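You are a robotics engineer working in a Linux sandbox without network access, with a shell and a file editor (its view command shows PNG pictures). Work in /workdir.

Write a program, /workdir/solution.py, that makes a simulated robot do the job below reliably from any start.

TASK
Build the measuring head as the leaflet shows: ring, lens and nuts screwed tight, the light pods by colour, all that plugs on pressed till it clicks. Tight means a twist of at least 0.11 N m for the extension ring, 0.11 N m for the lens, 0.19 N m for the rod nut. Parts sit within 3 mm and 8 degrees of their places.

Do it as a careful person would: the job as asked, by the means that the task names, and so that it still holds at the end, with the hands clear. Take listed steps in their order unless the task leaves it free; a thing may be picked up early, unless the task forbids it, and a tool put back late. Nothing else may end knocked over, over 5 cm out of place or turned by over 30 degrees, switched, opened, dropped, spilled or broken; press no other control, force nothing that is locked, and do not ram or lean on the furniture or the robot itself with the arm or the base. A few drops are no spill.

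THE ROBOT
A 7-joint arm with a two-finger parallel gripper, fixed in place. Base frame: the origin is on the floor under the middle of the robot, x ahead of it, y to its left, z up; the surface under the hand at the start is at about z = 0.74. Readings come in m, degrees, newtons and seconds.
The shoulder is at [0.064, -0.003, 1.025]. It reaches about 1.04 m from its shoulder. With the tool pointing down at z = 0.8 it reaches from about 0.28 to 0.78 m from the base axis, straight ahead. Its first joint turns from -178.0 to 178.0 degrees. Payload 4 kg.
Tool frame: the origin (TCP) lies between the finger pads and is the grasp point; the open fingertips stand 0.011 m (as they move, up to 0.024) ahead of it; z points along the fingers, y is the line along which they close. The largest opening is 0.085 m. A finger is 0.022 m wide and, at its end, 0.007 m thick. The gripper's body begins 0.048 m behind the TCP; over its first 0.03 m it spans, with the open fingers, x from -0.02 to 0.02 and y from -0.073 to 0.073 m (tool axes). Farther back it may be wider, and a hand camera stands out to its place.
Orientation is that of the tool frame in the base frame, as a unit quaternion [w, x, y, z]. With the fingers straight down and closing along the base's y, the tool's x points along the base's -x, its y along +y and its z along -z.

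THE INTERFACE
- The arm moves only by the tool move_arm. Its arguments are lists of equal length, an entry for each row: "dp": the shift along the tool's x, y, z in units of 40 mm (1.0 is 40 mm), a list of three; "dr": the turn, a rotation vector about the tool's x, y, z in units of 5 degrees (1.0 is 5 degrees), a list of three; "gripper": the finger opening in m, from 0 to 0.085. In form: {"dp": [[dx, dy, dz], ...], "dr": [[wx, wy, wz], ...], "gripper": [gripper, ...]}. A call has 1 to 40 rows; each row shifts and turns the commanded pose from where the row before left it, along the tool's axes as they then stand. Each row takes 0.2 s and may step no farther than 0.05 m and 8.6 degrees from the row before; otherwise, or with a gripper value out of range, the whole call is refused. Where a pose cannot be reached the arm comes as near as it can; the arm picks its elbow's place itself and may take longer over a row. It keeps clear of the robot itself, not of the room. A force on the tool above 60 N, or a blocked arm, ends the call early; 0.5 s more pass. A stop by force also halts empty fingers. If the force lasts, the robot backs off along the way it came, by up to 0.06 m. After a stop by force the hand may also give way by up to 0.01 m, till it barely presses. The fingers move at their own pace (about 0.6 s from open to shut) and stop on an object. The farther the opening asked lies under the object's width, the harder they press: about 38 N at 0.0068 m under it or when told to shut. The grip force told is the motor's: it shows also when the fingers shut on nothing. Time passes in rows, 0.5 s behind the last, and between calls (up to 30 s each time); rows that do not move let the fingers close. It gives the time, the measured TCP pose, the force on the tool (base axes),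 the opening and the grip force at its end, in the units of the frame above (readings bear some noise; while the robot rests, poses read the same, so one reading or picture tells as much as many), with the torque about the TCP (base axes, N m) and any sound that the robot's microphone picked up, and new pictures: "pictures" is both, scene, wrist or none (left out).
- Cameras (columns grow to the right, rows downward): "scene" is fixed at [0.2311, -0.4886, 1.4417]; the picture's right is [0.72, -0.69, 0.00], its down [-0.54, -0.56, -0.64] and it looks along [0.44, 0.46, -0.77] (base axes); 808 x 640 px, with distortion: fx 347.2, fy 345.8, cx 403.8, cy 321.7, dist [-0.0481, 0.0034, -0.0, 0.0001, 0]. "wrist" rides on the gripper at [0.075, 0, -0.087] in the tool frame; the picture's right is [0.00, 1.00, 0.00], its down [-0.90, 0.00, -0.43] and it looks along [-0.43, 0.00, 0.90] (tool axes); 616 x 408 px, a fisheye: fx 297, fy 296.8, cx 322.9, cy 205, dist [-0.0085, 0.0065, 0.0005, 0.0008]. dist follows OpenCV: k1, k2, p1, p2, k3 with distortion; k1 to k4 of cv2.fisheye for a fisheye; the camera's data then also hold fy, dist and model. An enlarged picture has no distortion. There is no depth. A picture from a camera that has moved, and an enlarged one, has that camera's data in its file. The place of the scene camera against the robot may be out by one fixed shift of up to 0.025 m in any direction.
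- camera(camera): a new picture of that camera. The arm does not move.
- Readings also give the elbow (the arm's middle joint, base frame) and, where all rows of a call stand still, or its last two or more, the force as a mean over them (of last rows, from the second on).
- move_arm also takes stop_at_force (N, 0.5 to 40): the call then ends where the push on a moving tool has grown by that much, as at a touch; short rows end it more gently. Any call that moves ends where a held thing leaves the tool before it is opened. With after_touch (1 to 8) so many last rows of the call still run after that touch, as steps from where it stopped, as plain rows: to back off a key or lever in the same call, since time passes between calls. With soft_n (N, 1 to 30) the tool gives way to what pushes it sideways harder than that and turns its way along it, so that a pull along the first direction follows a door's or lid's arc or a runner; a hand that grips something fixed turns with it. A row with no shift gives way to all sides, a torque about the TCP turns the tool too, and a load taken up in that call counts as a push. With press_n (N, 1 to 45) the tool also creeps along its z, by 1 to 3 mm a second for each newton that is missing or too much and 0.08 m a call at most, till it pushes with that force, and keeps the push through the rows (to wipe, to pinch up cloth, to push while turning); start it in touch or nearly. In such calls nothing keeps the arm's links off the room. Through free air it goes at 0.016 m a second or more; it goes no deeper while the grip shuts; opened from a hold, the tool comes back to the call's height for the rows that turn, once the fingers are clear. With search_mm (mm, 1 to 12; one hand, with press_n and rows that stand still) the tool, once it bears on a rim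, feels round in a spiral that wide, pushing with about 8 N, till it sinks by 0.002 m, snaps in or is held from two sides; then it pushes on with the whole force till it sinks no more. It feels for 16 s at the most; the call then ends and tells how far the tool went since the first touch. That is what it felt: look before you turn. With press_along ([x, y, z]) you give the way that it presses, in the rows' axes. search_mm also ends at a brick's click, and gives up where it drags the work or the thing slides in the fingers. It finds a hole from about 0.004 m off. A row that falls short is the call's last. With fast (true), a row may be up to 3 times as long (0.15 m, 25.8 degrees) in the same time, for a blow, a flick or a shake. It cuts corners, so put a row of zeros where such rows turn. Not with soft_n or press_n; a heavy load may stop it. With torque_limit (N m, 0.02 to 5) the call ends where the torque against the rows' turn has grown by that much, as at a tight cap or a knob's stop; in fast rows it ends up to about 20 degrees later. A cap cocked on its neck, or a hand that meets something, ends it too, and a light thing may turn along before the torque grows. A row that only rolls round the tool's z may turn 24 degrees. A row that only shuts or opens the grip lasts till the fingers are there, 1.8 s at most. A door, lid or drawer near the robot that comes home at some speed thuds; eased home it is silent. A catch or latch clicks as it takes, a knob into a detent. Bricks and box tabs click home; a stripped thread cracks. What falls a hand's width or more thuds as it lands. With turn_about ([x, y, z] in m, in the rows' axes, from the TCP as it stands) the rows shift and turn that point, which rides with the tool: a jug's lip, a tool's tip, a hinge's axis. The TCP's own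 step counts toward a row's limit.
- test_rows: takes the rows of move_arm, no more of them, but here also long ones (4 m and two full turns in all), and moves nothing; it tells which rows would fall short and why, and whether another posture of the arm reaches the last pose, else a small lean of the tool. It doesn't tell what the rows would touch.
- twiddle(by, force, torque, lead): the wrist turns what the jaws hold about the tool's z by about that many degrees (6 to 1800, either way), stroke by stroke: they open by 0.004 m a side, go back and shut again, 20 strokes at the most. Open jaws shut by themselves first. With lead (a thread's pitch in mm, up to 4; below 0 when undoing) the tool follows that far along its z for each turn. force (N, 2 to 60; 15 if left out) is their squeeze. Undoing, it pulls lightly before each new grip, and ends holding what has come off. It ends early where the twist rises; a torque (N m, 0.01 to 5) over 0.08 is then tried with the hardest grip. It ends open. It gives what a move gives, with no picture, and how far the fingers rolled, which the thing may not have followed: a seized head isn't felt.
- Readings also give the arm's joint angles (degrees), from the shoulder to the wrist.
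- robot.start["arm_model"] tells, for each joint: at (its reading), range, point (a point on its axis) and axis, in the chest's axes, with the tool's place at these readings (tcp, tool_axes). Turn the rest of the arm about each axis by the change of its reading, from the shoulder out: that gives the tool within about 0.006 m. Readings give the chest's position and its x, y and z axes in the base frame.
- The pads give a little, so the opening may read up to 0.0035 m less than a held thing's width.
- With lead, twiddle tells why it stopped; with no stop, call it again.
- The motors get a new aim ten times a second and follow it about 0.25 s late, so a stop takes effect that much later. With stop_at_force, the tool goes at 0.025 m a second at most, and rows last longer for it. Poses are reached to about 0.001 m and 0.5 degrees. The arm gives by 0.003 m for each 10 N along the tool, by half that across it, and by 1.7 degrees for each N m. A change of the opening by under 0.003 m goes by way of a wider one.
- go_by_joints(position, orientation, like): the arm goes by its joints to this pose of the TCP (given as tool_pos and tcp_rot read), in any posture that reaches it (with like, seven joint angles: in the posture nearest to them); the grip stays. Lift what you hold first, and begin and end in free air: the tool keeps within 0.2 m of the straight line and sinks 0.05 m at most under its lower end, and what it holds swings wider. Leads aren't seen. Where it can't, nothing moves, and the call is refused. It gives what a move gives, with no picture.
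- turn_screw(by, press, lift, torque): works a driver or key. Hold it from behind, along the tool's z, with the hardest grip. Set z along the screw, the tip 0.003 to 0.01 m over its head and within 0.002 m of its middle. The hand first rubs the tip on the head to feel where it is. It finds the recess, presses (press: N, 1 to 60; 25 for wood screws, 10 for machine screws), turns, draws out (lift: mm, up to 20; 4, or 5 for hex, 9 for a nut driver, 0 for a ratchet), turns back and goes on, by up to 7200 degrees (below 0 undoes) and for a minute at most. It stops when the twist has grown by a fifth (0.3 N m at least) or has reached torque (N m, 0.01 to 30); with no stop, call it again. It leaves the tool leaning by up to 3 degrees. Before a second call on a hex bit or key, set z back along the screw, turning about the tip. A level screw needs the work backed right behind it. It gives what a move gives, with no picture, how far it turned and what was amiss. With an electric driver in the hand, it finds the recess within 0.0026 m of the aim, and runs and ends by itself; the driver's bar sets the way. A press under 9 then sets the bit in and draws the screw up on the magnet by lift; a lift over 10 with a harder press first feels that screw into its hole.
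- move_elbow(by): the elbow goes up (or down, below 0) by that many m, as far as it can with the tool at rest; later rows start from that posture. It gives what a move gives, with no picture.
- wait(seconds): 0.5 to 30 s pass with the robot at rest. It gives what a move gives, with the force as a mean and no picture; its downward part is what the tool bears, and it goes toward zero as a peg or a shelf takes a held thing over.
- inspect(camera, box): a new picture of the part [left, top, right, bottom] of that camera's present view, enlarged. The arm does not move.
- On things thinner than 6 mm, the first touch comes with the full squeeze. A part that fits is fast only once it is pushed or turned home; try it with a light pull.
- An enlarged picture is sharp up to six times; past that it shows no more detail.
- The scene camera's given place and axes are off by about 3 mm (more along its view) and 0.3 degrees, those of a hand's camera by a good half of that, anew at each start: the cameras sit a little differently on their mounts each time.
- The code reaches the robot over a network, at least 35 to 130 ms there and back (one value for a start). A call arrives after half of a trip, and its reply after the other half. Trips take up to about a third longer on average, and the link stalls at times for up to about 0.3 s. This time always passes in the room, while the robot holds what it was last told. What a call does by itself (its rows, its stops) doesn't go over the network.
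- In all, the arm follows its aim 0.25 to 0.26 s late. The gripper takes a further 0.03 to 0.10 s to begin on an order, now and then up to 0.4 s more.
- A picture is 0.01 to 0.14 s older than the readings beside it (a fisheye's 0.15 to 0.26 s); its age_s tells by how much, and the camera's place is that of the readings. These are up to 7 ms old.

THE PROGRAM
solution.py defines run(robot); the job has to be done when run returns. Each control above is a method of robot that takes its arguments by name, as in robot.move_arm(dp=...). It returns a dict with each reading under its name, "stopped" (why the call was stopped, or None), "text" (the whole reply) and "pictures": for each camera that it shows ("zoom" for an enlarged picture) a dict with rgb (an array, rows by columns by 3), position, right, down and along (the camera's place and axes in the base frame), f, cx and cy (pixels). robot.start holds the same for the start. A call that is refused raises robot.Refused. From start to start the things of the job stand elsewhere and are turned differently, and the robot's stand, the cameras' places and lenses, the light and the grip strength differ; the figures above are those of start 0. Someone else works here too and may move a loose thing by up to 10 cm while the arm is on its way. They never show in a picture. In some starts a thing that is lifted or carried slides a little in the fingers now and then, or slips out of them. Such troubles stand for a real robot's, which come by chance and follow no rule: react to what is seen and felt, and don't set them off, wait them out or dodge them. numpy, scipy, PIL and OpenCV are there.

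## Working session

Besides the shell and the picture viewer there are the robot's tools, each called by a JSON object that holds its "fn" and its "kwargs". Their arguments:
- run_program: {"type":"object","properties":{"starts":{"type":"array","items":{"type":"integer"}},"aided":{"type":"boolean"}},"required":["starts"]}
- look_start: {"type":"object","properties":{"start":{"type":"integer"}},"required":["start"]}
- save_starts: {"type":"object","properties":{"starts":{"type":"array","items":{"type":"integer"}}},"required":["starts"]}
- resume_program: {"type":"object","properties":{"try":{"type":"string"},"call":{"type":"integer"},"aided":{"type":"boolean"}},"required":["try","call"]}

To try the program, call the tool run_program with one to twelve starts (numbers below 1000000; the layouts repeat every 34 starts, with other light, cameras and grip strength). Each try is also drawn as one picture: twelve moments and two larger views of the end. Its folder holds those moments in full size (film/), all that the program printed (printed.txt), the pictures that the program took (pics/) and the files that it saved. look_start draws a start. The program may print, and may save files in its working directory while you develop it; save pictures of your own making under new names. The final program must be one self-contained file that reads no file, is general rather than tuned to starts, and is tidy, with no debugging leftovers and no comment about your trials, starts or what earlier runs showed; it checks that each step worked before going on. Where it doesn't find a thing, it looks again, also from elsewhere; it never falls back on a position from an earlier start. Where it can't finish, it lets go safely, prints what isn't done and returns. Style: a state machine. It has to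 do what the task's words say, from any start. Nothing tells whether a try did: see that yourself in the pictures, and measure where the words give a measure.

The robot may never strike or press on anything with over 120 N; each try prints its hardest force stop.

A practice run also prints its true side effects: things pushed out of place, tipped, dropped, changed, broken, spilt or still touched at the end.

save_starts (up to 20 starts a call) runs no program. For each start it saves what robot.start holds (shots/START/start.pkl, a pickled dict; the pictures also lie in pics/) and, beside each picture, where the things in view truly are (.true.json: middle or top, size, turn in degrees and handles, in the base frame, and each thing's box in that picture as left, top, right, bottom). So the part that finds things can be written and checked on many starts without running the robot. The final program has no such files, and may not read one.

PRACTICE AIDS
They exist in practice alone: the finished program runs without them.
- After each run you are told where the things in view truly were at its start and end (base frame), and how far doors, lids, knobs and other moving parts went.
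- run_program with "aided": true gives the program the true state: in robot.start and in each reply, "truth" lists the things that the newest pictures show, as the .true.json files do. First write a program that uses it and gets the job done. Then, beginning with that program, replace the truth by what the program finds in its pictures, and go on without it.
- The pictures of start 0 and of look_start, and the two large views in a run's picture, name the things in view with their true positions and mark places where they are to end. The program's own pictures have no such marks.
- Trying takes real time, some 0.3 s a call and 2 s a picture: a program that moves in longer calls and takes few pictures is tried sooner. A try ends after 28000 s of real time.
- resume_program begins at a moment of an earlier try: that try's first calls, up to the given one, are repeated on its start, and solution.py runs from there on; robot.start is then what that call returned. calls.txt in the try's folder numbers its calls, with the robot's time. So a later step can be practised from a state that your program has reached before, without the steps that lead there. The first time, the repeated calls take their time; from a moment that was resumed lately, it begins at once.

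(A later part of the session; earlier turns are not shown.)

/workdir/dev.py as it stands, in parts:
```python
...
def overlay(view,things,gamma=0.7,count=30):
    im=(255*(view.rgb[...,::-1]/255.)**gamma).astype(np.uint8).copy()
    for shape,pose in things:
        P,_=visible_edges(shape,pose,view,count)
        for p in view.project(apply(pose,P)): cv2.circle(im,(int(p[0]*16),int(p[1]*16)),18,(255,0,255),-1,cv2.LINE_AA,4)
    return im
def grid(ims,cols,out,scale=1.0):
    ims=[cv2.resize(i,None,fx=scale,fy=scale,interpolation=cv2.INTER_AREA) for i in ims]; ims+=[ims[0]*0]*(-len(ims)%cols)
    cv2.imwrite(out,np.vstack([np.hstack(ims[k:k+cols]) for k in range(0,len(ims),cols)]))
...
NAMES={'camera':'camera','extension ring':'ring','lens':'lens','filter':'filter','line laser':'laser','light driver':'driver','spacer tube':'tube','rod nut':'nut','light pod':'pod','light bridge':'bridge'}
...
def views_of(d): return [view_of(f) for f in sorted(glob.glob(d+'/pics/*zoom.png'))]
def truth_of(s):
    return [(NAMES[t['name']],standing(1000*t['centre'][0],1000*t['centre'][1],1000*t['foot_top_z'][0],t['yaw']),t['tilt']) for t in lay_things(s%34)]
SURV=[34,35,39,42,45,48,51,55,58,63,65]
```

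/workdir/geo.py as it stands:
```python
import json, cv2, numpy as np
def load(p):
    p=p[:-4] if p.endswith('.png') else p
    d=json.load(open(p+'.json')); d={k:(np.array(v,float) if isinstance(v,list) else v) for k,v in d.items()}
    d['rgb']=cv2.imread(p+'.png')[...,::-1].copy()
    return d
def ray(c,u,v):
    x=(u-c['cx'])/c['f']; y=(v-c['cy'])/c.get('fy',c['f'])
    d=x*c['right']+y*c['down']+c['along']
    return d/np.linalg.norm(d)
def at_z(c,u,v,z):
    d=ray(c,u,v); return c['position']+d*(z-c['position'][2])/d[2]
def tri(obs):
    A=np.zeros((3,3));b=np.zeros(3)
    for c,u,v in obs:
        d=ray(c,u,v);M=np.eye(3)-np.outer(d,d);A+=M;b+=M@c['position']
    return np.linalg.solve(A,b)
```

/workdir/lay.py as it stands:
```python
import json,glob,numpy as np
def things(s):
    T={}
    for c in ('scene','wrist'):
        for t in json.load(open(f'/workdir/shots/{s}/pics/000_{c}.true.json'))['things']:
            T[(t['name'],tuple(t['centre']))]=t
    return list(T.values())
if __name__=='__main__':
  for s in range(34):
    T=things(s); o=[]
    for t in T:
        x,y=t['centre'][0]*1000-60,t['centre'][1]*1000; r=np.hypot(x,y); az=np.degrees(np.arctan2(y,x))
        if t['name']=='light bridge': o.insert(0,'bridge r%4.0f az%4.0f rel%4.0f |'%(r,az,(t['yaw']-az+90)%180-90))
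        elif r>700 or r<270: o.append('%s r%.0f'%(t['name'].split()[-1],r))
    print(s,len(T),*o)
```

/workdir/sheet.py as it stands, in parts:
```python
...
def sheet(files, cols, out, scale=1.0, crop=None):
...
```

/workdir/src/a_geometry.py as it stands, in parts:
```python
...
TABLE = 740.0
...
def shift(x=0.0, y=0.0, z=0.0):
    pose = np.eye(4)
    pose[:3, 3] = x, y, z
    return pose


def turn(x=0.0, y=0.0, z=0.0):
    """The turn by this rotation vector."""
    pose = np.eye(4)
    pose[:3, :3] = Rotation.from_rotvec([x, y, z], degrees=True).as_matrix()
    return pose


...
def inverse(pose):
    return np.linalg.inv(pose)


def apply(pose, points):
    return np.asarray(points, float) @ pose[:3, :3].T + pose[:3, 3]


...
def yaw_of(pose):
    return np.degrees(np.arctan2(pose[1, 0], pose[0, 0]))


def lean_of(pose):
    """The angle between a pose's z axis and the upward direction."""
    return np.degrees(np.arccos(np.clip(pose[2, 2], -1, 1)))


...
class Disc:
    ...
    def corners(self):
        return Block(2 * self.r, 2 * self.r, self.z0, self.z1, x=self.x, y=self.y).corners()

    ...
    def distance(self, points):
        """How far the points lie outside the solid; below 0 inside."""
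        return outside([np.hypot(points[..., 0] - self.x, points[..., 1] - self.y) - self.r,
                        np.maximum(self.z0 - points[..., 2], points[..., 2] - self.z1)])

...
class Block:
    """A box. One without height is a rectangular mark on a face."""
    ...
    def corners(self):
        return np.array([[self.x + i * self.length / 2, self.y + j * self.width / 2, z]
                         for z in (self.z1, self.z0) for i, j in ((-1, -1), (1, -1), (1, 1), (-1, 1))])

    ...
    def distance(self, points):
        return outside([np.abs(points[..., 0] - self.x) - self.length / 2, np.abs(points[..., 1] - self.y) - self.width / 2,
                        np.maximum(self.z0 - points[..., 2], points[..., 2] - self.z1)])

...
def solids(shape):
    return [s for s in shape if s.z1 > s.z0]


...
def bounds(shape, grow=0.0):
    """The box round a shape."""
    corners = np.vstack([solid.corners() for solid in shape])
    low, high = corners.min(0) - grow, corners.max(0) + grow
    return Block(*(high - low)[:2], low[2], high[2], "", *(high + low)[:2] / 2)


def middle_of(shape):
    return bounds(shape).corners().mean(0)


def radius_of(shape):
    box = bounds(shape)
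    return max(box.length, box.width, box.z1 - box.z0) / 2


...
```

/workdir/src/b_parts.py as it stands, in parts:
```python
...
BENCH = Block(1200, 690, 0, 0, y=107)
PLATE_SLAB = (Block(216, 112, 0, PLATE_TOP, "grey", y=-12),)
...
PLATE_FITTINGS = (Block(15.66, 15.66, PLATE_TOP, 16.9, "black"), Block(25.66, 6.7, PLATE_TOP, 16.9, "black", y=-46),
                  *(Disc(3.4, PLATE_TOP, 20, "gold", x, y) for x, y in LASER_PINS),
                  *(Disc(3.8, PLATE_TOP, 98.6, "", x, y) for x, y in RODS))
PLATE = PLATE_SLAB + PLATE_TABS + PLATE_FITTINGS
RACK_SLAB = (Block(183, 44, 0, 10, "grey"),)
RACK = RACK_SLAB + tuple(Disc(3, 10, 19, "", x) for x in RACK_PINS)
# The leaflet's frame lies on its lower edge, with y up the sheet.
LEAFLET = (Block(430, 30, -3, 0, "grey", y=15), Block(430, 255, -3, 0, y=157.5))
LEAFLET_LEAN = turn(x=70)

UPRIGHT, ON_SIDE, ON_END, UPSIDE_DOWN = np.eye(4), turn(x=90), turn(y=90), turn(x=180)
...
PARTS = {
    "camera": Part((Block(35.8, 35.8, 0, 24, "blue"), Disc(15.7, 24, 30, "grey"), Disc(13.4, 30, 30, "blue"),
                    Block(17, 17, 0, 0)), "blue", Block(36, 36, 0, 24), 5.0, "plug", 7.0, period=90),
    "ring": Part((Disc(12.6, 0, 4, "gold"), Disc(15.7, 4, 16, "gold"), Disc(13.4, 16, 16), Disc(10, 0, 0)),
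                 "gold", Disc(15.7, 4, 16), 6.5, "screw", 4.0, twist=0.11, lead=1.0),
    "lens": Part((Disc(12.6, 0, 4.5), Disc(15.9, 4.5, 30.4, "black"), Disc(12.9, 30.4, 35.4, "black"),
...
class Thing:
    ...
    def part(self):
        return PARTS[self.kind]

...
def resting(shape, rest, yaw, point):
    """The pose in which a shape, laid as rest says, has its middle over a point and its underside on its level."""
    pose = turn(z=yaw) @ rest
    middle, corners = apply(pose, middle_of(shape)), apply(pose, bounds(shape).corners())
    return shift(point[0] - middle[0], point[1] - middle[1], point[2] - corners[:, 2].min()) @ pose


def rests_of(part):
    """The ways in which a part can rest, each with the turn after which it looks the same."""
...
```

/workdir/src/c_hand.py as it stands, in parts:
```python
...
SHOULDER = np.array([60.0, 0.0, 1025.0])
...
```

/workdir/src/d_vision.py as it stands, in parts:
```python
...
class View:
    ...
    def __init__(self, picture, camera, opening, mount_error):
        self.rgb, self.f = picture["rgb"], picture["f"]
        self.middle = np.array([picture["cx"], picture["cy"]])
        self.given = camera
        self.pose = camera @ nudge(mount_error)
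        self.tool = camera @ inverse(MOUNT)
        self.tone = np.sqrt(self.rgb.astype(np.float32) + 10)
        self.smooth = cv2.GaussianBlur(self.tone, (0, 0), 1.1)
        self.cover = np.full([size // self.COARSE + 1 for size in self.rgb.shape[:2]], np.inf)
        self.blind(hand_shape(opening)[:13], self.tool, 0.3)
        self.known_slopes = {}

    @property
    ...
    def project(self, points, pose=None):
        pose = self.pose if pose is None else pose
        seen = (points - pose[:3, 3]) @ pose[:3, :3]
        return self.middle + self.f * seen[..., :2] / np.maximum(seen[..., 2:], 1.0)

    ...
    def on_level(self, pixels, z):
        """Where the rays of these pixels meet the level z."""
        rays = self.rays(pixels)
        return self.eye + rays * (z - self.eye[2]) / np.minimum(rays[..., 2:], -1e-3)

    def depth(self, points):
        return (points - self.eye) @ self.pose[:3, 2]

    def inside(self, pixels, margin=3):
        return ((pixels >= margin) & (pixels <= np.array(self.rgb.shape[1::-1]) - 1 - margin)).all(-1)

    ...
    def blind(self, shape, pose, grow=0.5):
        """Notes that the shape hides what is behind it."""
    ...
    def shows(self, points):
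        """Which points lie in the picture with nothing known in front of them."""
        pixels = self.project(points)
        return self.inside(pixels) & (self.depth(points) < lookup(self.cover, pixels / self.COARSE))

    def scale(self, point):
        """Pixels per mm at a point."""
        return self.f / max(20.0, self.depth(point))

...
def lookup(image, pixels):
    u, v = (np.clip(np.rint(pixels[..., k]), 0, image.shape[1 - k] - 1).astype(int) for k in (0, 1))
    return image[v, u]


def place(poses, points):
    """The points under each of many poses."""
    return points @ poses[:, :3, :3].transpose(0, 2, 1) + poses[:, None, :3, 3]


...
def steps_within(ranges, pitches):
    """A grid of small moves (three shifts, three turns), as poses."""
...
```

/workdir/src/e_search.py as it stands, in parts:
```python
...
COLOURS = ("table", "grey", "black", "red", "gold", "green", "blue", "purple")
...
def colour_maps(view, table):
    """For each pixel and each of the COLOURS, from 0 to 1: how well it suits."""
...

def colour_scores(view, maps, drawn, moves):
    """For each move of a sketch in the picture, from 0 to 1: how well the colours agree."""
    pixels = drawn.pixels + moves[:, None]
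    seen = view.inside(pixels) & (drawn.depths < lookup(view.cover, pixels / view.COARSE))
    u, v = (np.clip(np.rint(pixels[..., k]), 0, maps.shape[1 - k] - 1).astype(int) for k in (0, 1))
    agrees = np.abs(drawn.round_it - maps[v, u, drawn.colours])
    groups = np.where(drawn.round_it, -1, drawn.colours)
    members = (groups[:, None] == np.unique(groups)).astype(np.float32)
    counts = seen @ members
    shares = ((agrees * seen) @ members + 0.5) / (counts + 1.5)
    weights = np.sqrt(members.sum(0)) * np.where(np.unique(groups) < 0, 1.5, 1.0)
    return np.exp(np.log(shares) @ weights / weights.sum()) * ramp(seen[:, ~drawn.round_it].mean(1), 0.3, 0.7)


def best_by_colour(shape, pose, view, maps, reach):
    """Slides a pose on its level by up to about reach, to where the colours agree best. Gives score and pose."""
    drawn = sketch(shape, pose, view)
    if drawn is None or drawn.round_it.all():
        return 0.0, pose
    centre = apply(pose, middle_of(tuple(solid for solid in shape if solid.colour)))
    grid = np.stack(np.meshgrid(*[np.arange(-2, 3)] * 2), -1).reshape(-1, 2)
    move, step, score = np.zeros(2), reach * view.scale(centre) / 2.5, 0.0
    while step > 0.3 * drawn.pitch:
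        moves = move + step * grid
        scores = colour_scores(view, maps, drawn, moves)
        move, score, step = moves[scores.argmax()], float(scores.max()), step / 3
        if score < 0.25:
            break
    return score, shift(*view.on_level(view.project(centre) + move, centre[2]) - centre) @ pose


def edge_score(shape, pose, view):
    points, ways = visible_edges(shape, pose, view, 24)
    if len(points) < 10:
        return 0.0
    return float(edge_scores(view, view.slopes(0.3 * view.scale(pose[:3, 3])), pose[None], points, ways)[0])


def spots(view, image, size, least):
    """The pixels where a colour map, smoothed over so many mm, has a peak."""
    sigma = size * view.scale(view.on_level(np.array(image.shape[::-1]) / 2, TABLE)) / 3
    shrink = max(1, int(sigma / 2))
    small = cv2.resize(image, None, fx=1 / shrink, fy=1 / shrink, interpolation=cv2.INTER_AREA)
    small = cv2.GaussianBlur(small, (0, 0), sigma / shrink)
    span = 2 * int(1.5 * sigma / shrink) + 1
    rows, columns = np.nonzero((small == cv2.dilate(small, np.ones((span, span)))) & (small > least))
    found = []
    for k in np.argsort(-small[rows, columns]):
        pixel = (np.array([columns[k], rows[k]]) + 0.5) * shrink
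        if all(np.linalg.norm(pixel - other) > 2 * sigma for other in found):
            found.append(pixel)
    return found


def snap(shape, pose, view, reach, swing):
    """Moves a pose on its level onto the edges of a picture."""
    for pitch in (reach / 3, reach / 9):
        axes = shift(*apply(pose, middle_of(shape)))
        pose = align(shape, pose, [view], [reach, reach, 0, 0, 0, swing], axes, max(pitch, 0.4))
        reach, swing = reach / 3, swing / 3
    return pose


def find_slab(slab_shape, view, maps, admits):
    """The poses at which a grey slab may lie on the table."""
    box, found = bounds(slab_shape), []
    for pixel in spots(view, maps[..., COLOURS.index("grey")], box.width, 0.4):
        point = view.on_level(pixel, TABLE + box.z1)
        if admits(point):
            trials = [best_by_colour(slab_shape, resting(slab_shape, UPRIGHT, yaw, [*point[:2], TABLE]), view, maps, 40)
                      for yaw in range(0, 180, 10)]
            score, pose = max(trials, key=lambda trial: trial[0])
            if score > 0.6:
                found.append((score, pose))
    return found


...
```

```bash
cd /workdir; python - <<'E'
import re
p='src/e_search.py'; s=open(p).read()
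s=s[:s.index('def find_slab(')]
s=s.replace('def colour_scores(view, maps, drawn, moves)','def colour_scores(view, drawn, moves)')
s=s.replace('''    u, v = (np.clip(np.rint(pixels[..., k]), 0, maps.shape[1 - k] - 1).astype(int) for k in (0, 1))
    agrees = np.abs(drawn.round_it - maps[v, u, drawn.colours])''','''    u, v = (np.clip(np.rint(pixels[..., k]), 0, view.maps.shape[1 - k] - 1).astype(int) for k in (0, 1))
    agrees = np.abs(drawn.round_it - view.maps[v, u, drawn.colours])''')
s=s.replace('def best_by_colour(shape, pose, view, maps, reach)','def best_by_colour(shape, pose, view, reach)')
s=s.replace('colour_scores(view, maps, drawn, moves)','colour_scores(view, drawn, moves)')
s=s.replace('''def spots(view, image, size, least):
    """The pixels where a colour map, smoothed over so many mm, has a peak."""
''','''def spots(view, colour, size, least):
    """The pixels where a colour that nothing known accounts for, smoothed over so many mm, has a peak."""
    image = view.maps[..., COLOURS.index(colour)]
    image = image * cv2.resize(np.isinf(view.cover).astype(np.float32), image.shape[::-1])
''')
s+='''def find_slab(slab_shape, view, admits):
    """The poses at which a grey slab may lie on the table."""
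    box, found = bounds(slab_shape), []
    for pixel in spots(view, "grey", box.width, 0.4):
        point = view.on_level(pixel, TABLE + box.z1)
        if admits(point):
            trials = [best_by_colour(slab_shape, resting(slab_shape, UPRIGHT, yaw, [*point[:2], TABLE]), view, 40)
                      for yaw in range(0, 180, 10)]
            score, pose = max(trials, key=lambda trial: trial[0])
            if score > 0.6:
                found.append((score, pose))
    return found


def find_plate(views):
    """The best pose for the base plate, with its score."""
    found, middle = [(0.0, None)], shift(*middle_of(PLATE_SLAB))
    for view in views:
        for score, pose in find_slab(PLATE_SLAB, view, lambda point: np.linalg.norm(point - SHOULDER) < 900):
            for yaw in (0, 180):
                trial = snap(PLATE, pose @ middle @ turn(z=yaw) @ inverse(middle), view, 8, 7)
                found.append((score * edge_score(PLATE_FITTINGS[:4], trial, view), trial))
    return max(found, key=lambda trial: trial[0])


def find_rack(views, admits):
    """The best pose for the tubes' rack, with its score."""
    found = [(0.0, None)]
    for view in views:
        for score, pose in find_slab(RACK_SLAB, view, admits):
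            pose = snap(RACK_SLAB, snap(RACK_SLAB, pose, view, 12, 7), view, 3, 2)
            found.append((score * edge_score(RACK_SLAB, pose, view), pose))
    return max(found, key=lambda trial: trial[0])


def find_leaflet(views, plate):
    """The pose behind the plate at which the leaflet's outline parts the table from what is not table."""
    def outline(grow):
        half = LEAFLET.length / 2 + grow
        return apply(LEAFLET_LEAN, [[x, -grow, 0] for x in np.linspace(-200, 200, 24)]
                     + [[x, y, 0] for x in (-half, half) for y in np.linspace(10, 130, 12)])

    pose = plate @ shift(y=190)
    for ranges, pitch in (([160, 90, 0, 0, 0, 16], 10.0), ([12, 12, 0, 0, 0, 3], 3.0)):
        poses = pose @ steps_within(ranges, [pitch] * 5 + [pitch / 4])
        gain, count = np.zeros(len(poses)), 40
        for view in views:
            table = cv2.blur(view.maps[..., COLOURS.index("table")], (5, 5))
            inner, outer = (view.project(place(poses, outline(grow))) for grow in (-pitch, pitch))
            seen = view.inside(inner) & view.inside(outer)
            gain += (seen * (lookup(table, outer) - lookup(table, inner))).sum(1)
            count += seen.sum(1)
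        pose, score = poses[np.argmax(gain / count)], np.max(gain / count)
    return score, pose


def judged(kind, pose, view):
    """The thing with a score that tells how well the view's colours and edges bear it out."""
    shape = PARTS[kind].shape
    return Thing(kind, pose, best_by_colour(shape, pose, view, 2)[0] * edge_score(shape, pose, view))


def guesses(kind, point, view, rests):
    """For each way of resting, the best pose of a part that rests near a point."""
    shape = PARTS[kind].shape
    size = radius_of(shape)
    for rest, period in rests:
        stride = 10 if size > 30 else 15
        trials = [best_by_colour(shape, resting(shape, rest, yaw, point), view, 0.8 * size + 4)
                  for yaw in np.arange(0, period or 1, stride)]
        score, pose = max(trials, key=lambda trial: trial[0])
        if score > 0.5:
            yield judged(kind, snap(shape, pose, view, 2.5 + size / 20, 0.7 * stride if period else 0), view)


def overlap(thing, other):
    """Whether two things would take up the same room."""
    for one, two in ((thing, other), (other, thing)):
        inner = middle_of(one.part.shape) + 0.6 * (bounds(one.part.shape).corners() - middle_of(one.part.shape))
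        points = apply(inverse(two.pose) @ one.pose, np.vstack([inner, inner.mean(0)]))
        if min(solid.distance(points).min() for solid in solids(two.part.shape)) < 0.5:
            return True
    return False
'''
open(p,'w').write(s)
p='src/b_parts.py'; s=open(p).read()
s=s.replace('''# The leaflet's frame lies on its lower edge, with y up the sheet.
LEAFLET = (Block(430, 30, -3, 0, "grey", y=15), Block(430, 255, -3, 0, y=157.5))
LEAFLET_LEAN = turn(x=70)''','''# The leaflet's frame lies on its lower edge; leant back, its y runs up the sheet.
LEAFLET = Block(421, 297, -3, 0, y=148.5)
LEAFLET_LEAN = turn(x=61.4)''')
open(p,'w').write(s)
p='src/d_vision.py'; s=open(p).read()
s=s.replace("        self.known_slopes = {}\n","        self.known_slopes, self.maps = {}, None\n")
open(p,'w').write(s)
E
cat > p2.py <<'E'
from dev import *
PL=pickle.load(open('plates.pkl','rb')); ims=[]; OUT={}
for s in SURV:
    t=time.time(); vs=views_of(f'runs/019_start{s}')[:10]; P,tint=PL[s]
    for v in vs: v.maps=colour_maps(v,tint)
    sc,L=find_leaflet(vs,P); t1=time.time()-t
    def admits(pt):
        q=apply(inverse(P),pt); return BENCH.distance(q*[1,1,0])<=0
    for v in vs:
        v.blind([LEAFLET],L@LEAFLET_LEAN,8); v.blind(PLATE,P,2)
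    R=find_rack(vs,admits); OUT[s]=(L,R[1])
    print(s,round(sc,2),(inverse(P)@L)[:2,3],round(yaw_of(inverse(P)@L),1),'rack',round(R[0],2),(inverse(P)@R[1])[:2,3],[(inverse(R[1])@p)[:2,3] for k,p,_ in truth_of(s) if k=='tube'],round(t1,1),round(time.time()-t,1))
pickle.dump(OUT,open('fix.pkl','wb'))
E
python p2.py
```

```text
34 0.46 [ 70. 153.] 0.0 rack 0.49 [-301.15   33.73] [array([62.36,  0.58]), array([17.26,  0.59])] 2.6 8.9
35 0.48 [-25.96 149.28] 7.6 rack 0.41 [-215.83   76.68] [array([68.51, -2.18]), array([22.55, -1.74])] 2.2 5.4
39 0.48 [-100.12  223.  ] 3.0 rack 0.55 [-229.08   66.69] [array([69.52, -2.68]), array([22.84, -2.3 ])] 2.0 4.4
42 0.48 [ 87.04 159.52] 9.9 rack 0.43 [-266.4    28.03] [array([68.03, -0.46]), array([22.24, -0.28])] 1.8 4.8
45 0.54 [-53.23 217.25] -4.6 rack 0.46 [-223.14  153.21] [array([67.73, -1.13]), array([21.77, -1.63])] 2.2 4.4
48 0.49 [-85.45 206.08] 7.6 rack 0.46 [-174.29   83.84] [array([66.59, -0.26]), array([20.49, -0.72])] 1.9 4.4
51 0.45 [-40.95 185.92] 9.9 rack 0.58 [-290.89   98.47] [array([67.24,  0.87]), array([21.2,  1. ])] 2.2 7.9
55 0.44 [-30. 223.] -0.7 rack 0.57 [-258.     58.53] [array([69.77,  2.18]), array([23.81,  1.68])] 2.2 5.1
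58 0.49 [ 29.88 203.  ] 1.5 rack 0.46 [-271.79  123.23] [array([69.11,  0.47]), array([22.5 ,  0.11])] 2.1 4.8
63 0.51 [-17.12 233.12] 1.5 rack 0.46 [-285.74  112.86] [array([69.26,  2.16]), array([23.02,  1.57])] 1.9 4.0
65 0.44 [-95.88 178.81] 10.7 rack 0.5 [-327.85   37.99] [array([66.82,  1.01]), array([20.93,  0.86])] 2.0 10.4
```

```bash
cd /workdir; cat > src/g_bench.py <<'E'


# ---------------------------------------------------------------- what is known of the bench

class Bench:
    """Where the fixtures and the parts are."""
    SURE = 0.2

    def __init__(self, plate, tint):
        self.plate, self.tint = plate, tint
        self.leaflet = self.rack = self.held = None
        self.loose, self.mounted = [], []

    def fixtures(self):
        known = [(PLATE, self.plate), (RACK, self.rack), *((t.part.shape, t.pose) for t in self.mounted)]
        if self.leaflet is not None:
            known.append(((LEAFLET,), self.leaflet @ LEAFLET_LEAN))
        return [(shape, pose) for shape, pose in known if pose is not None]

    def supports(self):
        """The flat tops that parts can rest on, from the highest down, each with its pose."""
        tops = [(t.part.body, t.pose) for t in self.mounted if t.kind == "bridge"] + [(PLATE_SLAB[0], self.plate)]
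        return tops + [(top, pose) for top, pose in ((RACK_SLAB[0], self.rack), (BENCH, self.plate)) if pose is not None]

    def admits(self, point):
        return BENCH.distance(apply(inverse(self.plate), point) * [1, 1, 0]) < 1

    def missing(self):
        """The kinds of which not all parts are accounted for."""
        kinds = [t.kind for t in self.loose + self.mounted + [self.held] if t]
        return [kind for kind, part in PARTS.items() if kinds.count(kind) < part.count]

    def prepare(self, view):
        view.maps = colour_maps(view, self.tint)
        for shape, pose in self.fixtures():
            view.blind(shape, pose, 6.0 if LEAFLET in shape else 0.5)
        if self.held:
            view.blind(self.held.part.shape, self.held.pose, 2.0)
        return view

    def footholds(self, kind, view):
        """The points on the supports near which the view has the colour of this kind."""
        part = PARTS[kind]
        for pixel in spots(view, part.key, min(bounds(part.shape).width, 24), 0.3 if kind == "bridge" else 0.2)[:12]:
            for top, pose in self.supports():
                level = pose[2, 3] + top.z1
                point = view.on_level(pixel, level + min(middle_of(part.shape)[2], 20))
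                away = top.distance(apply(inverse(pose), [*point[:2], level]))
                if away < 8:
                    yield np.array([*point[:2], level])
                if away < 0.01 and level > TABLE and -bounds((top,), -8).distance(apply(inverse(pose), point)) > -99:
                    break

    def candidates(self, kind, view):
        rests = rests_of(PARTS[kind])
        for point in self.footholds(kind, view):
            found = list(guesses(kind, point, view, rests[:1]))
            if not found or found[0].score < 0.5:
                found += [replace(thing, score=0.9 * thing.score) for thing in guesses(kind, point, view, rests[1:])]
            yield from found
        if kind == "tube" and self.rack is not None:
            shape = PARTS[kind].shape
            for x in RACK_PINS:
                pose = self.rack @ shift(x, 0, RACK_SLAB[0].z1)
                if view.shows(apply(pose, [[0, 0, 70.0]]))[0]:
                    pose = snap(shape, pose, view, 7, 0)
                    yield Thing(kind, pose, edge_score(shape, pose, view) ** 2)

    def adopt(self, things):
        """Takes the best of these and the known things that fit together."""
        pool, self.loose = sorted(self.loose + things, key=lambda thing: -thing.score), []
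        for thing in pool:
            if (thing.score > self.SURE and thing.kind in self.missing()
                    and not any(overlap(thing, other) for other in self.loose + self.mounted)):
                self.loose.append(thing)
E
cat > p4.py <<'E'
from dev import *
PL=pickle.load(open('plates.pkl','rb')); FX=pickle.load(open('fix.pkl','rb')); R={}
for s in [int(a) for a in sys.argv[1:]]:
    t=time.time(); vs=views_of(f'runs/019_start{s}')[:10]; P,tint=PL[s]
    b=Bench(P,tint); b.leaflet,b.rack=FX[s]; C=[]
    for i,v in enumerate(vs):
        b.prepare(v)
        for kind in PARTS:
            for c in b.candidates(kind,v): c.view=i; c.scale=v.scale(c.middle); C.append(c)
    b.adopt(C); T=lay_things(s%34)
    def err(c): return min([np.linalg.norm(c.middle-1000*np.array(t['centre'])) for t in T if NAMES[t['name']]==c.kind.split()[-1]]+[999])
    print(s,round(time.time()-t,1),'missing',b.missing(),'|',*['%s %.2f %.0f%s,'%(c.kind,c.score,err(c),'' if lean_of(c.pose)<1 else ' L%d'%lean_of(c.pose)) for c in b.loose])
    print('    false:',*['%s %.2f v%d %.0f L%d,'%(c.kind,c.score,c.view,err(c),lean_of(c.pose)) for c in sorted(C,key=lambda c:-c.score) if err(c)>8][:7],flush=True)
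E
(python p4.py 34 35 39 42 45 48 > o1.txt &  python p4.py 51 55 58 63 65 > o2.txt; wait); cat o1.txt o2.txt
```

```text
Still running in the background as job /tmp/bash_jobs.1000/6f21cf7a8b0b (pid 3845).
```

```bash
cd /workdir; cat o1.txt o2.txt; top -bn1 | head -12
```

```text
top - 00:12:30 up  5:08,  0 users,  load average: 2.02, 1.81, 1.04
Tasks: 84 total, 3 running, 81 sleep, 0 d-sleep, 0 stopped, 0 zombie
%Cpu(s): 97.7 us,  2.3 sy,  0.0 ni,  0.0 id,  0.0 wa,  0.0 hi,  0.0 si,  0.0 st 
MiB Mem :   3984.8 total,   3416.1 free,    644.4 used,     96.2 buff/cache     
MiB Swap:      0.0 total,      0.0 free,      0.0 used.   3340.4 avail Mem 

  PID USER      PR  NI    VIRT    RES    SHR S  %CPU  %MEM     TIME+ COMMAND
 3851 agent     20   0  634692 251924  49644 R 103.5   6.2   9:48.23 python3.13
 3850 agent     20   0  640660 258460  50180 R  98.6   6.3   9:46.76 python3.13
    1 root      10 -10   65704  13344  10204 S   0.0   0.3   0:46.23 process_a+
    2 root      20   0       0      0      0 S   0.0   0.0   0:00.00 kthreadd
    3 root      20   0       0      0      0 S   0.0   0.0   0:00.00 pool_work+
```

```bash
cd /workdir; kill -- -$(cat /tmp/bash_jobs.1000/6f21cf7a8b0b/pid); cat > p5.py <<'E'
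from dev import *
import cProfile,pstats
PL=pickle.load(open('plates.pkl','rb')); FX=pickle.load(open('fix.pkl','rb')); s=35
vs=views_of(f'runs/019_start{s}')[:10]; P,tint=PL[s]
b=Bench(P,tint); b.leaflet,b.rack=FX[s]
for i in (0,2,3,4,5):
    v=vs[i]; b.prepare(v); print(i,{k:len(list(b.footholds(k,v))) for k in PARTS})
pr=cProfile.Profile(); pr.enable()
v=vs[2]
for k in PARTS:
    t=time.time(); c=list(b.candidates(k,v)); print(k,len(c),round(time.time()-t,1),flush=True)
pr.disable(); pstats.Stats(pr).sort_stats('cumtime').print_stats(18)
E
timeout 300 python p5.py | cut -c1-170
```

```text
0 {'camera': 2, 'ring': 1, 'lens': 0, 'filter': 0, 'driver': 0, 'laser': 1, 'tube': 0, 'bridge': 0, 'nut': 0, 'white pod': 0, 'blue pod': 2, 'green pod': 0, 'red pod': 0}
2 {'camera': 2, 'ring': 3, 'lens': 0, 'filter': 0, 'driver': 3, 'laser': 3, 'tube': 0, 'bridge': 0, 'nut': 2, 'white pod': 0, 'blue pod': 3, 'green pod': 3, 'red pod': 2}
3 {'camera': 1, 'ring': 1, 'lens': 7, 'filter': 1, 'driver': 4, 'laser': 2, 'tube': 3, 'bridge': 3, 'nut': 1, 'white pod': 0, 'blue pod': 2, 'green pod': 3, 'red pod': 2}
4 {'camera': 1, 'ring': 2, 'lens': 0, 'filter': 0, 'driver': 1, 'laser': 2, 'tube': 0, 'bridge': 0, 'nut': 3, 'white pod': 0, 'blue pod': 1, 'green pod': 1, 'red pod': 3}
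5 {'camera': 1, 'ring': 2, 'lens': 3, 'filter': 0, 'driver': 4, 'laser': 2, 'tube': 0, 'bridge': 2, 'nut': 3, 'white pod': 0, 'blue pod': 1, 'green pod': 4, 'red pod': 3}
camera 2 0.2
ring 5 0.2
lens 0 0.4
filter 0 0.0
driver 6 1.1
laser 7 0.5
tube 0 21.3
bridge 0 0.5
nut 2 0.0
white pod 0 5.1
blue pod 9 0.5
green pod 7 0.3
red pod 4 0.3
         32855767 function calls in 30.460 seconds

   Ordered by: cumulative time
   List reduced from 197 to 18 due to restriction <18>

   ncalls  tottime  percall  cumtime  percall filename:lineno(function)
       55    0.001    0.000   30.461    0.554 <string>:976(candidates)
       34    0.003    0.000   27.331    0.804 <string>:963(footholds)
       13    0.374    0.029   27.299    2.100 <string>:686(spots)
    28418    0.756    0.000   26.822    0.001 {built-in method builtins.all}
  3610714    6.960    0.000   26.095    0.000 <string>:699(<genexpr>)
  3586544    3.931    0.000    3.931    0.000 {method 'dot' of 'numpy.ndarray' objects}
       76    0.005    0.000    3.128    0.041 <string>:775(guesses)
      536    0.051    0.000    2.404    0.004 <string>:662(best_by_colour)
     1518    0.596    0.000    1.510    0.001 <string>:648(colour_scores)
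  3586544    1.361    0.000    1.361    0.000 {method 'ravel' of 'numpy.ndarray' objects}
  7181527    1.113    0.000    1.113    0.000 {built-in method builtins.issubclass}
      536    0.065    0.000    0.700    0.001 <string>:628(sketch)
  3593648    0.627    0.000    0.627    0.000 {built-in method numpy.asarray}
       42    0.002    0.000    0.544    0.013 <string>:704(snap)
       84    0.008    0.000    0.536    0.006 <string>:489(align)
```

```bash
cd /workdir; python - <<'E'
p='src/e_search.py'; s=open(p).read()
a=s.index('def spots('); b=s.index('def snap(')
s=s[:a]+'''def spots(view, colour, size, least, admits):
    """The pixels where a colour, smoothed over so many mm, has a peak. admits tells which table points count."""
    sigma = size * view.scale(view.on_level(np.array(view.rgb.shape[1::-1]) / 2, TABLE)) / 3
    shrink = int(np.clip(sigma / 2, 2, 12))
    small = cv2.resize(view.maps[..., COLOURS.index(colour)], None, fx=1 / shrink, fy=1 / shrink,
                       interpolation=cv2.INTER_AREA)
    pixels = (np.stack(np.meshgrid(*map(np.arange, small.shape[::-1])), -1) + 0.5) * shrink
    cover = lookup(view.cover, pixels / view.COARSE)
    free = np.isinf(cover) if colour == "grey" else cover > view.depth(view.on_level(pixels, TABLE + 16))
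    small = cv2.GaussianBlur(small * (free & admits(view.on_level(pixels, TABLE + 10))), (0, 0), sigma / shrink)
    span = 2 * int(1.5 * sigma / shrink) + 1
    small *= small == cv2.dilate(small, np.ones((span, span)))
    found = []
    while small.max() > least and len(found) < 10:
        found.append(pixels[np.unravel_index(small.argmax(), small.shape)])
        small[np.linalg.norm(pixels - found[-1], axis=2) < 2 * sigma] = 0
    return found


'''+s[b:]
s=s.replace('''    box, found = bounds(slab_shape), []
    for pixel in spots(view, "grey", box.width, 0.4):
        point = view.on_level(pixel, TABLE + box.z1)
        if admits(point):
            trials = [best_by_colour(slab_shape, resting(slab_shape, UPRIGHT, yaw, [*point[:2], TABLE]), view, 40)
                      for yaw in range(0, 180, 10)]
            score, pose = max(trials, key=lambda trial: trial[0])
            if score > 0.6:
                found.append((score, pose))
    return found
''','''    box = bounds(slab_shape)
    for pixel in spots(view, "grey", box.width, 0.4, admits):
        point = [*view.on_level(pixel, TABLE + box.z1)[:2], TABLE]
        trials = [best_by_colour(slab_shape, resting(slab_shape, UPRIGHT, yaw, point), view, 40) for yaw in range(0, 180, 10)]
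        score, pose = max(trials, key=lambda trial: trial[0])
        if score > 0.6:
            yield score, pose
''')
s=s.replace("lambda point: np.linalg.norm(point - SHOULDER) < 900","lambda points: np.linalg.norm(points - SHOULDER, axis=-1) < 900")
open(p,'w').write(s)
p='src/g_bench.py'; s=open(p).read()
a=s.index('    def footholds'); b=s.index('    def candidates')
s=s[:a]+'''    def footholds(self, kind, view):
        """The points on the supports near which the view has the colour of this kind."""
        part = PARTS[kind]
        for pixel in spots(view, part.key, min(bounds(part.shape).width, 24), 0.2, self.admits):
            for top, pose in self.supports():
                level = pose[2, 3] + top.z1
                point = np.array([*view.on_level(pixel, level + min(middle_of(part.shape)[2], 20))[:2], level])
                away = replace(top, z0=-np.inf, z1=np.inf).distance(apply(inverse(pose), point))
                if away < 8:
                    yield point
                if away < -8:
                    break

'''+s[b:]
s=s.replace('''    def admits(self, point):
        return BENCH.distance(apply(inverse(self.plate), point) * [1, 1, 0]) < 1''','''    def admits(self, points):
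        return BENCH.distance(apply(inverse(self.plate), points) * [1, 1, 0]) < 1''')
open(p,'w').write(s)
E
export OMP_NUM_THREADS=1; (timeout 550 python p4.py 34 35 39 42 45 48 > o1.txt & timeout 550 python p4.py 51 55 58 63 65 > o2.txt; wait); cat o1.txt o2.txt
```

```text
34 107.6 missing ['bridge'] | filter 0.73 3, tube 0.72 3, green pod 0.66 3, nut 0.66 2, nut 0.65 2, laser 0.65 3, lens 0.64 3, blue pod 0.63 3, ring 0.61 3, laser 0.59 2, red pod 0.59 3, camera 0.58 4, driver 0.58 3, tube 0.56 470, white pod 0.42 480,
    false: tube 0.56 v9 470 L0, tube 0.54 v8 470 L0, nut 0.45 v9 179 L0, nut 0.43 v7 48 L0, white pod 0.42 v2 480 L0, white pod 0.41 v2 431 L0, nut 0.40 v9 179 L180,
35 126.1 missing ['bridge'] | nut 0.68 2, nut 0.64 1, blue pod 0.64 2, lens 0.64 2, green pod 0.63 2, camera 0.62 2, ring 0.61 1, red pod 0.60 1, laser 0.58 2, laser 0.57 1, driver 0.56 3, white pod 0.54 469, filter 0.51 4, tube 0.35 2, tube 0.34 10,
    false: white pod 0.54 v3 469 L0, white pod 0.49 v3 463 L0, nut 0.48 v7 207 L0, blue pod 0.45 v1 501 L89, ring 0.44 v7 737 L89, nut 0.44 v7 207 L180, nut 0.43 v7 157 L0,
39 139.3 missing ['bridge'] | filter 0.75 3, blue pod 0.71 5, red pod 0.67 5, green pod 0.65 5, lens 0.65 5, nut 0.63 6, laser 0.62 5, nut 0.62 5, camera 0.59 4, white pod 0.58 5, ring 0.57 4, tube 0.48 4, driver 0.47 4, laser 0.46 3 L89, tube 0.40 4,
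    false: white pod 0.52 v3 535 L0, tube 0.52 v7 538 L0, tube 0.49 v6 540 L0, ring 0.48 v3 201 L89, tube 0.44 v6 540 L180, ring 0.43 v2 202 L89, white pod 0.43 v0 552 L89,
42 112.6 missing ['bridge'] | green pod 0.69 3, blue pod 0.68 3, filter 0.64 2, lens 0.63 1, camera 0.61 2, nut 0.58 2, nut 0.55 2, ring 0.54 2, red pod 0.54 3, laser 0.53 2, laser 0.52 2, tube 0.51 2, tube 0.50 1, white pod 0.47 3, driver 0.42 2,
    false: ring 0.48 v3 394 L89, ring 0.46 v2 396 L89, white pod 0.44 v1 449 L0, white pod 0.41 v1 505 L0, nut 0.41 v7 119 L0, ring 0.38 v0 109 L89, nut 0.37 v7 119 L180,
51 95.8 missing ['bridge'] | green pod 0.67 187, lens 0.62 1, laser 0.62 3, nut 0.62 2, driver 0.61 2, nut 0.61 3, camera 0.58 2, ring 0.58 1, filter 0.56 1, blue pod 0.51 1, red pod 0.51 1, laser 0.51 2, white pod 0.46 1, tube 0.31 223 L89, tube 0.26 1,
    false: green pod 0.67 v8 187 L0, green pod 0.65 v8 187 L0, green pod 0.60 v8 185 L0, green pod 0.59 v9 187 L0, blue pod 0.50 v5 740 L89, blue pod 0.43 v2 719 L89, white pod 0.43 v7 185 L0,
55 125.4 missing ['bridge'] | blue pod 0.72 3, camera 0.68 3, green pod 0.67 2, nut 0.66 2, nut 0.65 3, red pod 0.64 2, laser 0.64 4, lens 0.64 3, filter 0.60 3, ring 0.58 2, white pod 0.55 4, driver 0.52 1, laser 0.40 2 L89, tube 0.31 2, tube 0.29 2,
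    false: nut 0.44 v5 130 L0, blue pod 0.43 v0 453 L89, ring 0.43 v3 241 L89, ring 0.42 v5 244 L89, nut 0.42 v7 81 L0, blue pod 0.40 v1 453 L89, nut 0.40 v5 130 L180,
58 147.7 missing ['bridge'] | nut 0.72 2, filter 0.72 1, blue pod 0.71 2, green pod 0.68 3, nut 0.65 2, red pod 0.65 3, laser 0.64 1, lens 0.64 1, driver 0.58 2, white pod 0.57 459, camera 0.56 1, ring 0.55 1, laser 0.44 2 L89, tube 0.35 1, tube 0.35 1,
    false: driver 0.58 v5 14 L0, white pod 0.57 v3 459 L0, white pod 0.55 v3 502 L0, white pod 0.53 v3 497 L0, white pod 0.48 v3 454 L0, nut 0.46 v7 128 L0, blue pod 0.45 v0 218 L89,
63 120.5 missing ['bridge'] | nut 0.71 2, blue pod 0.69 3, lens 0.64 1, filter 0.63 1, red pod 0.63 1, nut 0.62 2, laser 0.61 2, driver 0.60 1, camera 0.60 2, green pod 0.60 2, ring 0.57 0, white pod 0.56 2, laser 0.53 3, tube 0.42 2, tube 0.27 2,
    false: tube 0.55 v7 606 L0, tube 0.49 v6 607 L0, blue pod 0.46 v3 631 L89, ring 0.45 v7 622 L89, ring 0.45 v3 350 L89, nut 0.45 v7 149 L0, tube 0.44 v6 607 L180,
```

```bash
cd /workdir; cat > p5.py <<'E'
from dev import *
PL=pickle.load(open('plates.pkl','rb')); FX=pickle.load(open('fix.pkl','rb')); ims=[]
def crop(v,c,R=70):
    im=overlay(v,[(c.part.shape,c.pose)],count=12); u=v.project(c.middle); k=max(R,1.3*radius_of(c.part.shape)*v.scale(c.middle))
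    M=np.array([[100/k,0,100-u[0]*100/k],[0,100/k,100-u[1]*100/k]]); o=cv2.warpAffine(im,M,(200,200))
    cv2.putText(o,'%s %.2f'%(c.kind,c.score),(2,12),0,0.45,(0,255,255),1); return o
for s,i,k in ((34,9,'tube'),(34,2,'white pod'),(35,3,'white pod'),(39,3,'white pod'),(39,7,'tube'),(51,8,'green pod'),(58,3,'white pod'),(63,7,'tube'),(35,1,'blue pod'),(42,3,'ring'),(35,7,'ring'),(51,5,'blue pod'),(35,7,'bridge'),(34,7,'bridge'),(34,9,'bridge'),(51,8,'bridge')):
    v=views_of(f'runs/019_start{s}')[i]; P,tint=PL[s]
    b=Bench(P,tint); b.leaflet,b.rack=FX[s]; b.prepare(v); t=time.time()
    C=sorted(b.candidates(k,v),key=lambda c:-c.score)[:2]
    print(s,i,k,len(list(b.footholds(k,v))),[(round(c.score,2),(inverse(P)@c.pose)[:3,3].round(0).tolist()) for c in C],round(time.time()-t,1))
    ims+=[crop(v,c,40) for c in C[:1]]
    if k=='bridge':
        p=[p for n,p,_ in truth_of(s) if n=='bridge'][0]; c=judged(k,p,v); print('  truth',c.score,best_by_colour(c.part.shape,p,v,5)[0],best_by_colour(c.part.shape,p@turn(z=180),v,5)[0],edge_score(c.part.shape,p,v)); ims.append(crop(v,c))
        ims.append(cv2.resize((v.maps[...,[2,4,0]]*255).astype(np.uint8),(200,200)))
grid(ims,7,'v/a.png')
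E
timeout 500 python p5.py
```

```text
34 9 tube 10 [(0.56, [151.0, 27.0, 0.0]), (0.24, [222.0, 60.0, 0.0])] 4.0
34 2 white pod 10 [(0.42, [-340.0, 70.0, 0.0]), (0.41, [-284.0, 73.0, -0.0])] 1.2
35 3 white pod 11 [(0.54, [-310.0, 100.0, 0.0]), (0.49, [-306.0, 97.0, 10.0])] 1.7
39 3 white pod 10 [(0.52, [-307.0, 127.0, 0.0]), (0.35, [-241.0, -30.0, 9.0])] 1.8
39 7 tube 10 [(0.52, [266.0, -83.0, 0.0]), (0.19, [600.0, 376.0, 8.0])] 6.5
51 8 green pod 3 [(0.67, [113.0, 38.0, 0.0]), (0.65, [113.0, 38.0, -0.0])] 0.1
58 3 white pod 12 [(0.57, [-313.0, 142.0, 0.0]), (0.55, [-367.0, 133.0, 0.0])] 1.9
63 7 tube 10 [(0.55, [265.0, -78.0, 0.0]), (0.24, [347.0, -20.0, 8.0])] 5.5
35 1 blue pod 2 [(0.45, [-383.0, -123.0, 9.0]), (0.29, [-389.0, -137.0, 0.0])] 0.3
42 3 ring 1 [(0.48, [-29.0, 22.0, 28.0]), (0.17, [-2.0, 26.0, 12.0])] 0.2
35 7 ring 2 [(0.44, [443.0, 68.0, 16.0]), (0.41, [378.0, -51.0, 16.0])] 0.3
51 5 blue pod 2 [(0.5, [-421.0, -96.0, 9.0]), (0.3, [-426.0, -107.0, 15.0])] 0.3
35 7 bridge 6 [(0.0, [381.0, 27.0, 0.0]), (0.0, [380.0, 23.0, 16.0])] 4.4
  truth 0.0 0.8899976667950221 0.5094949350489403 0.3831519912271379
34 7 bridge 2 [] 1.2
  truth 0.0 0.0 0.0 0.0
34 9 bridge 2 [(0.0, [407.0, 86.0, 0.0]), (0.0, [403.0, 86.0, 16.0])] 1.5
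  truth 0.0 0.924650146823431 0.603344702289362 0.446053426381027
51 8 bridge 7 [(0.0, [58.0, -269.0, 16.0]), (0.0, [136.0, -260.0, 16.0])] 3.8
  truth 0.0 0.0 0.0 0.0
```

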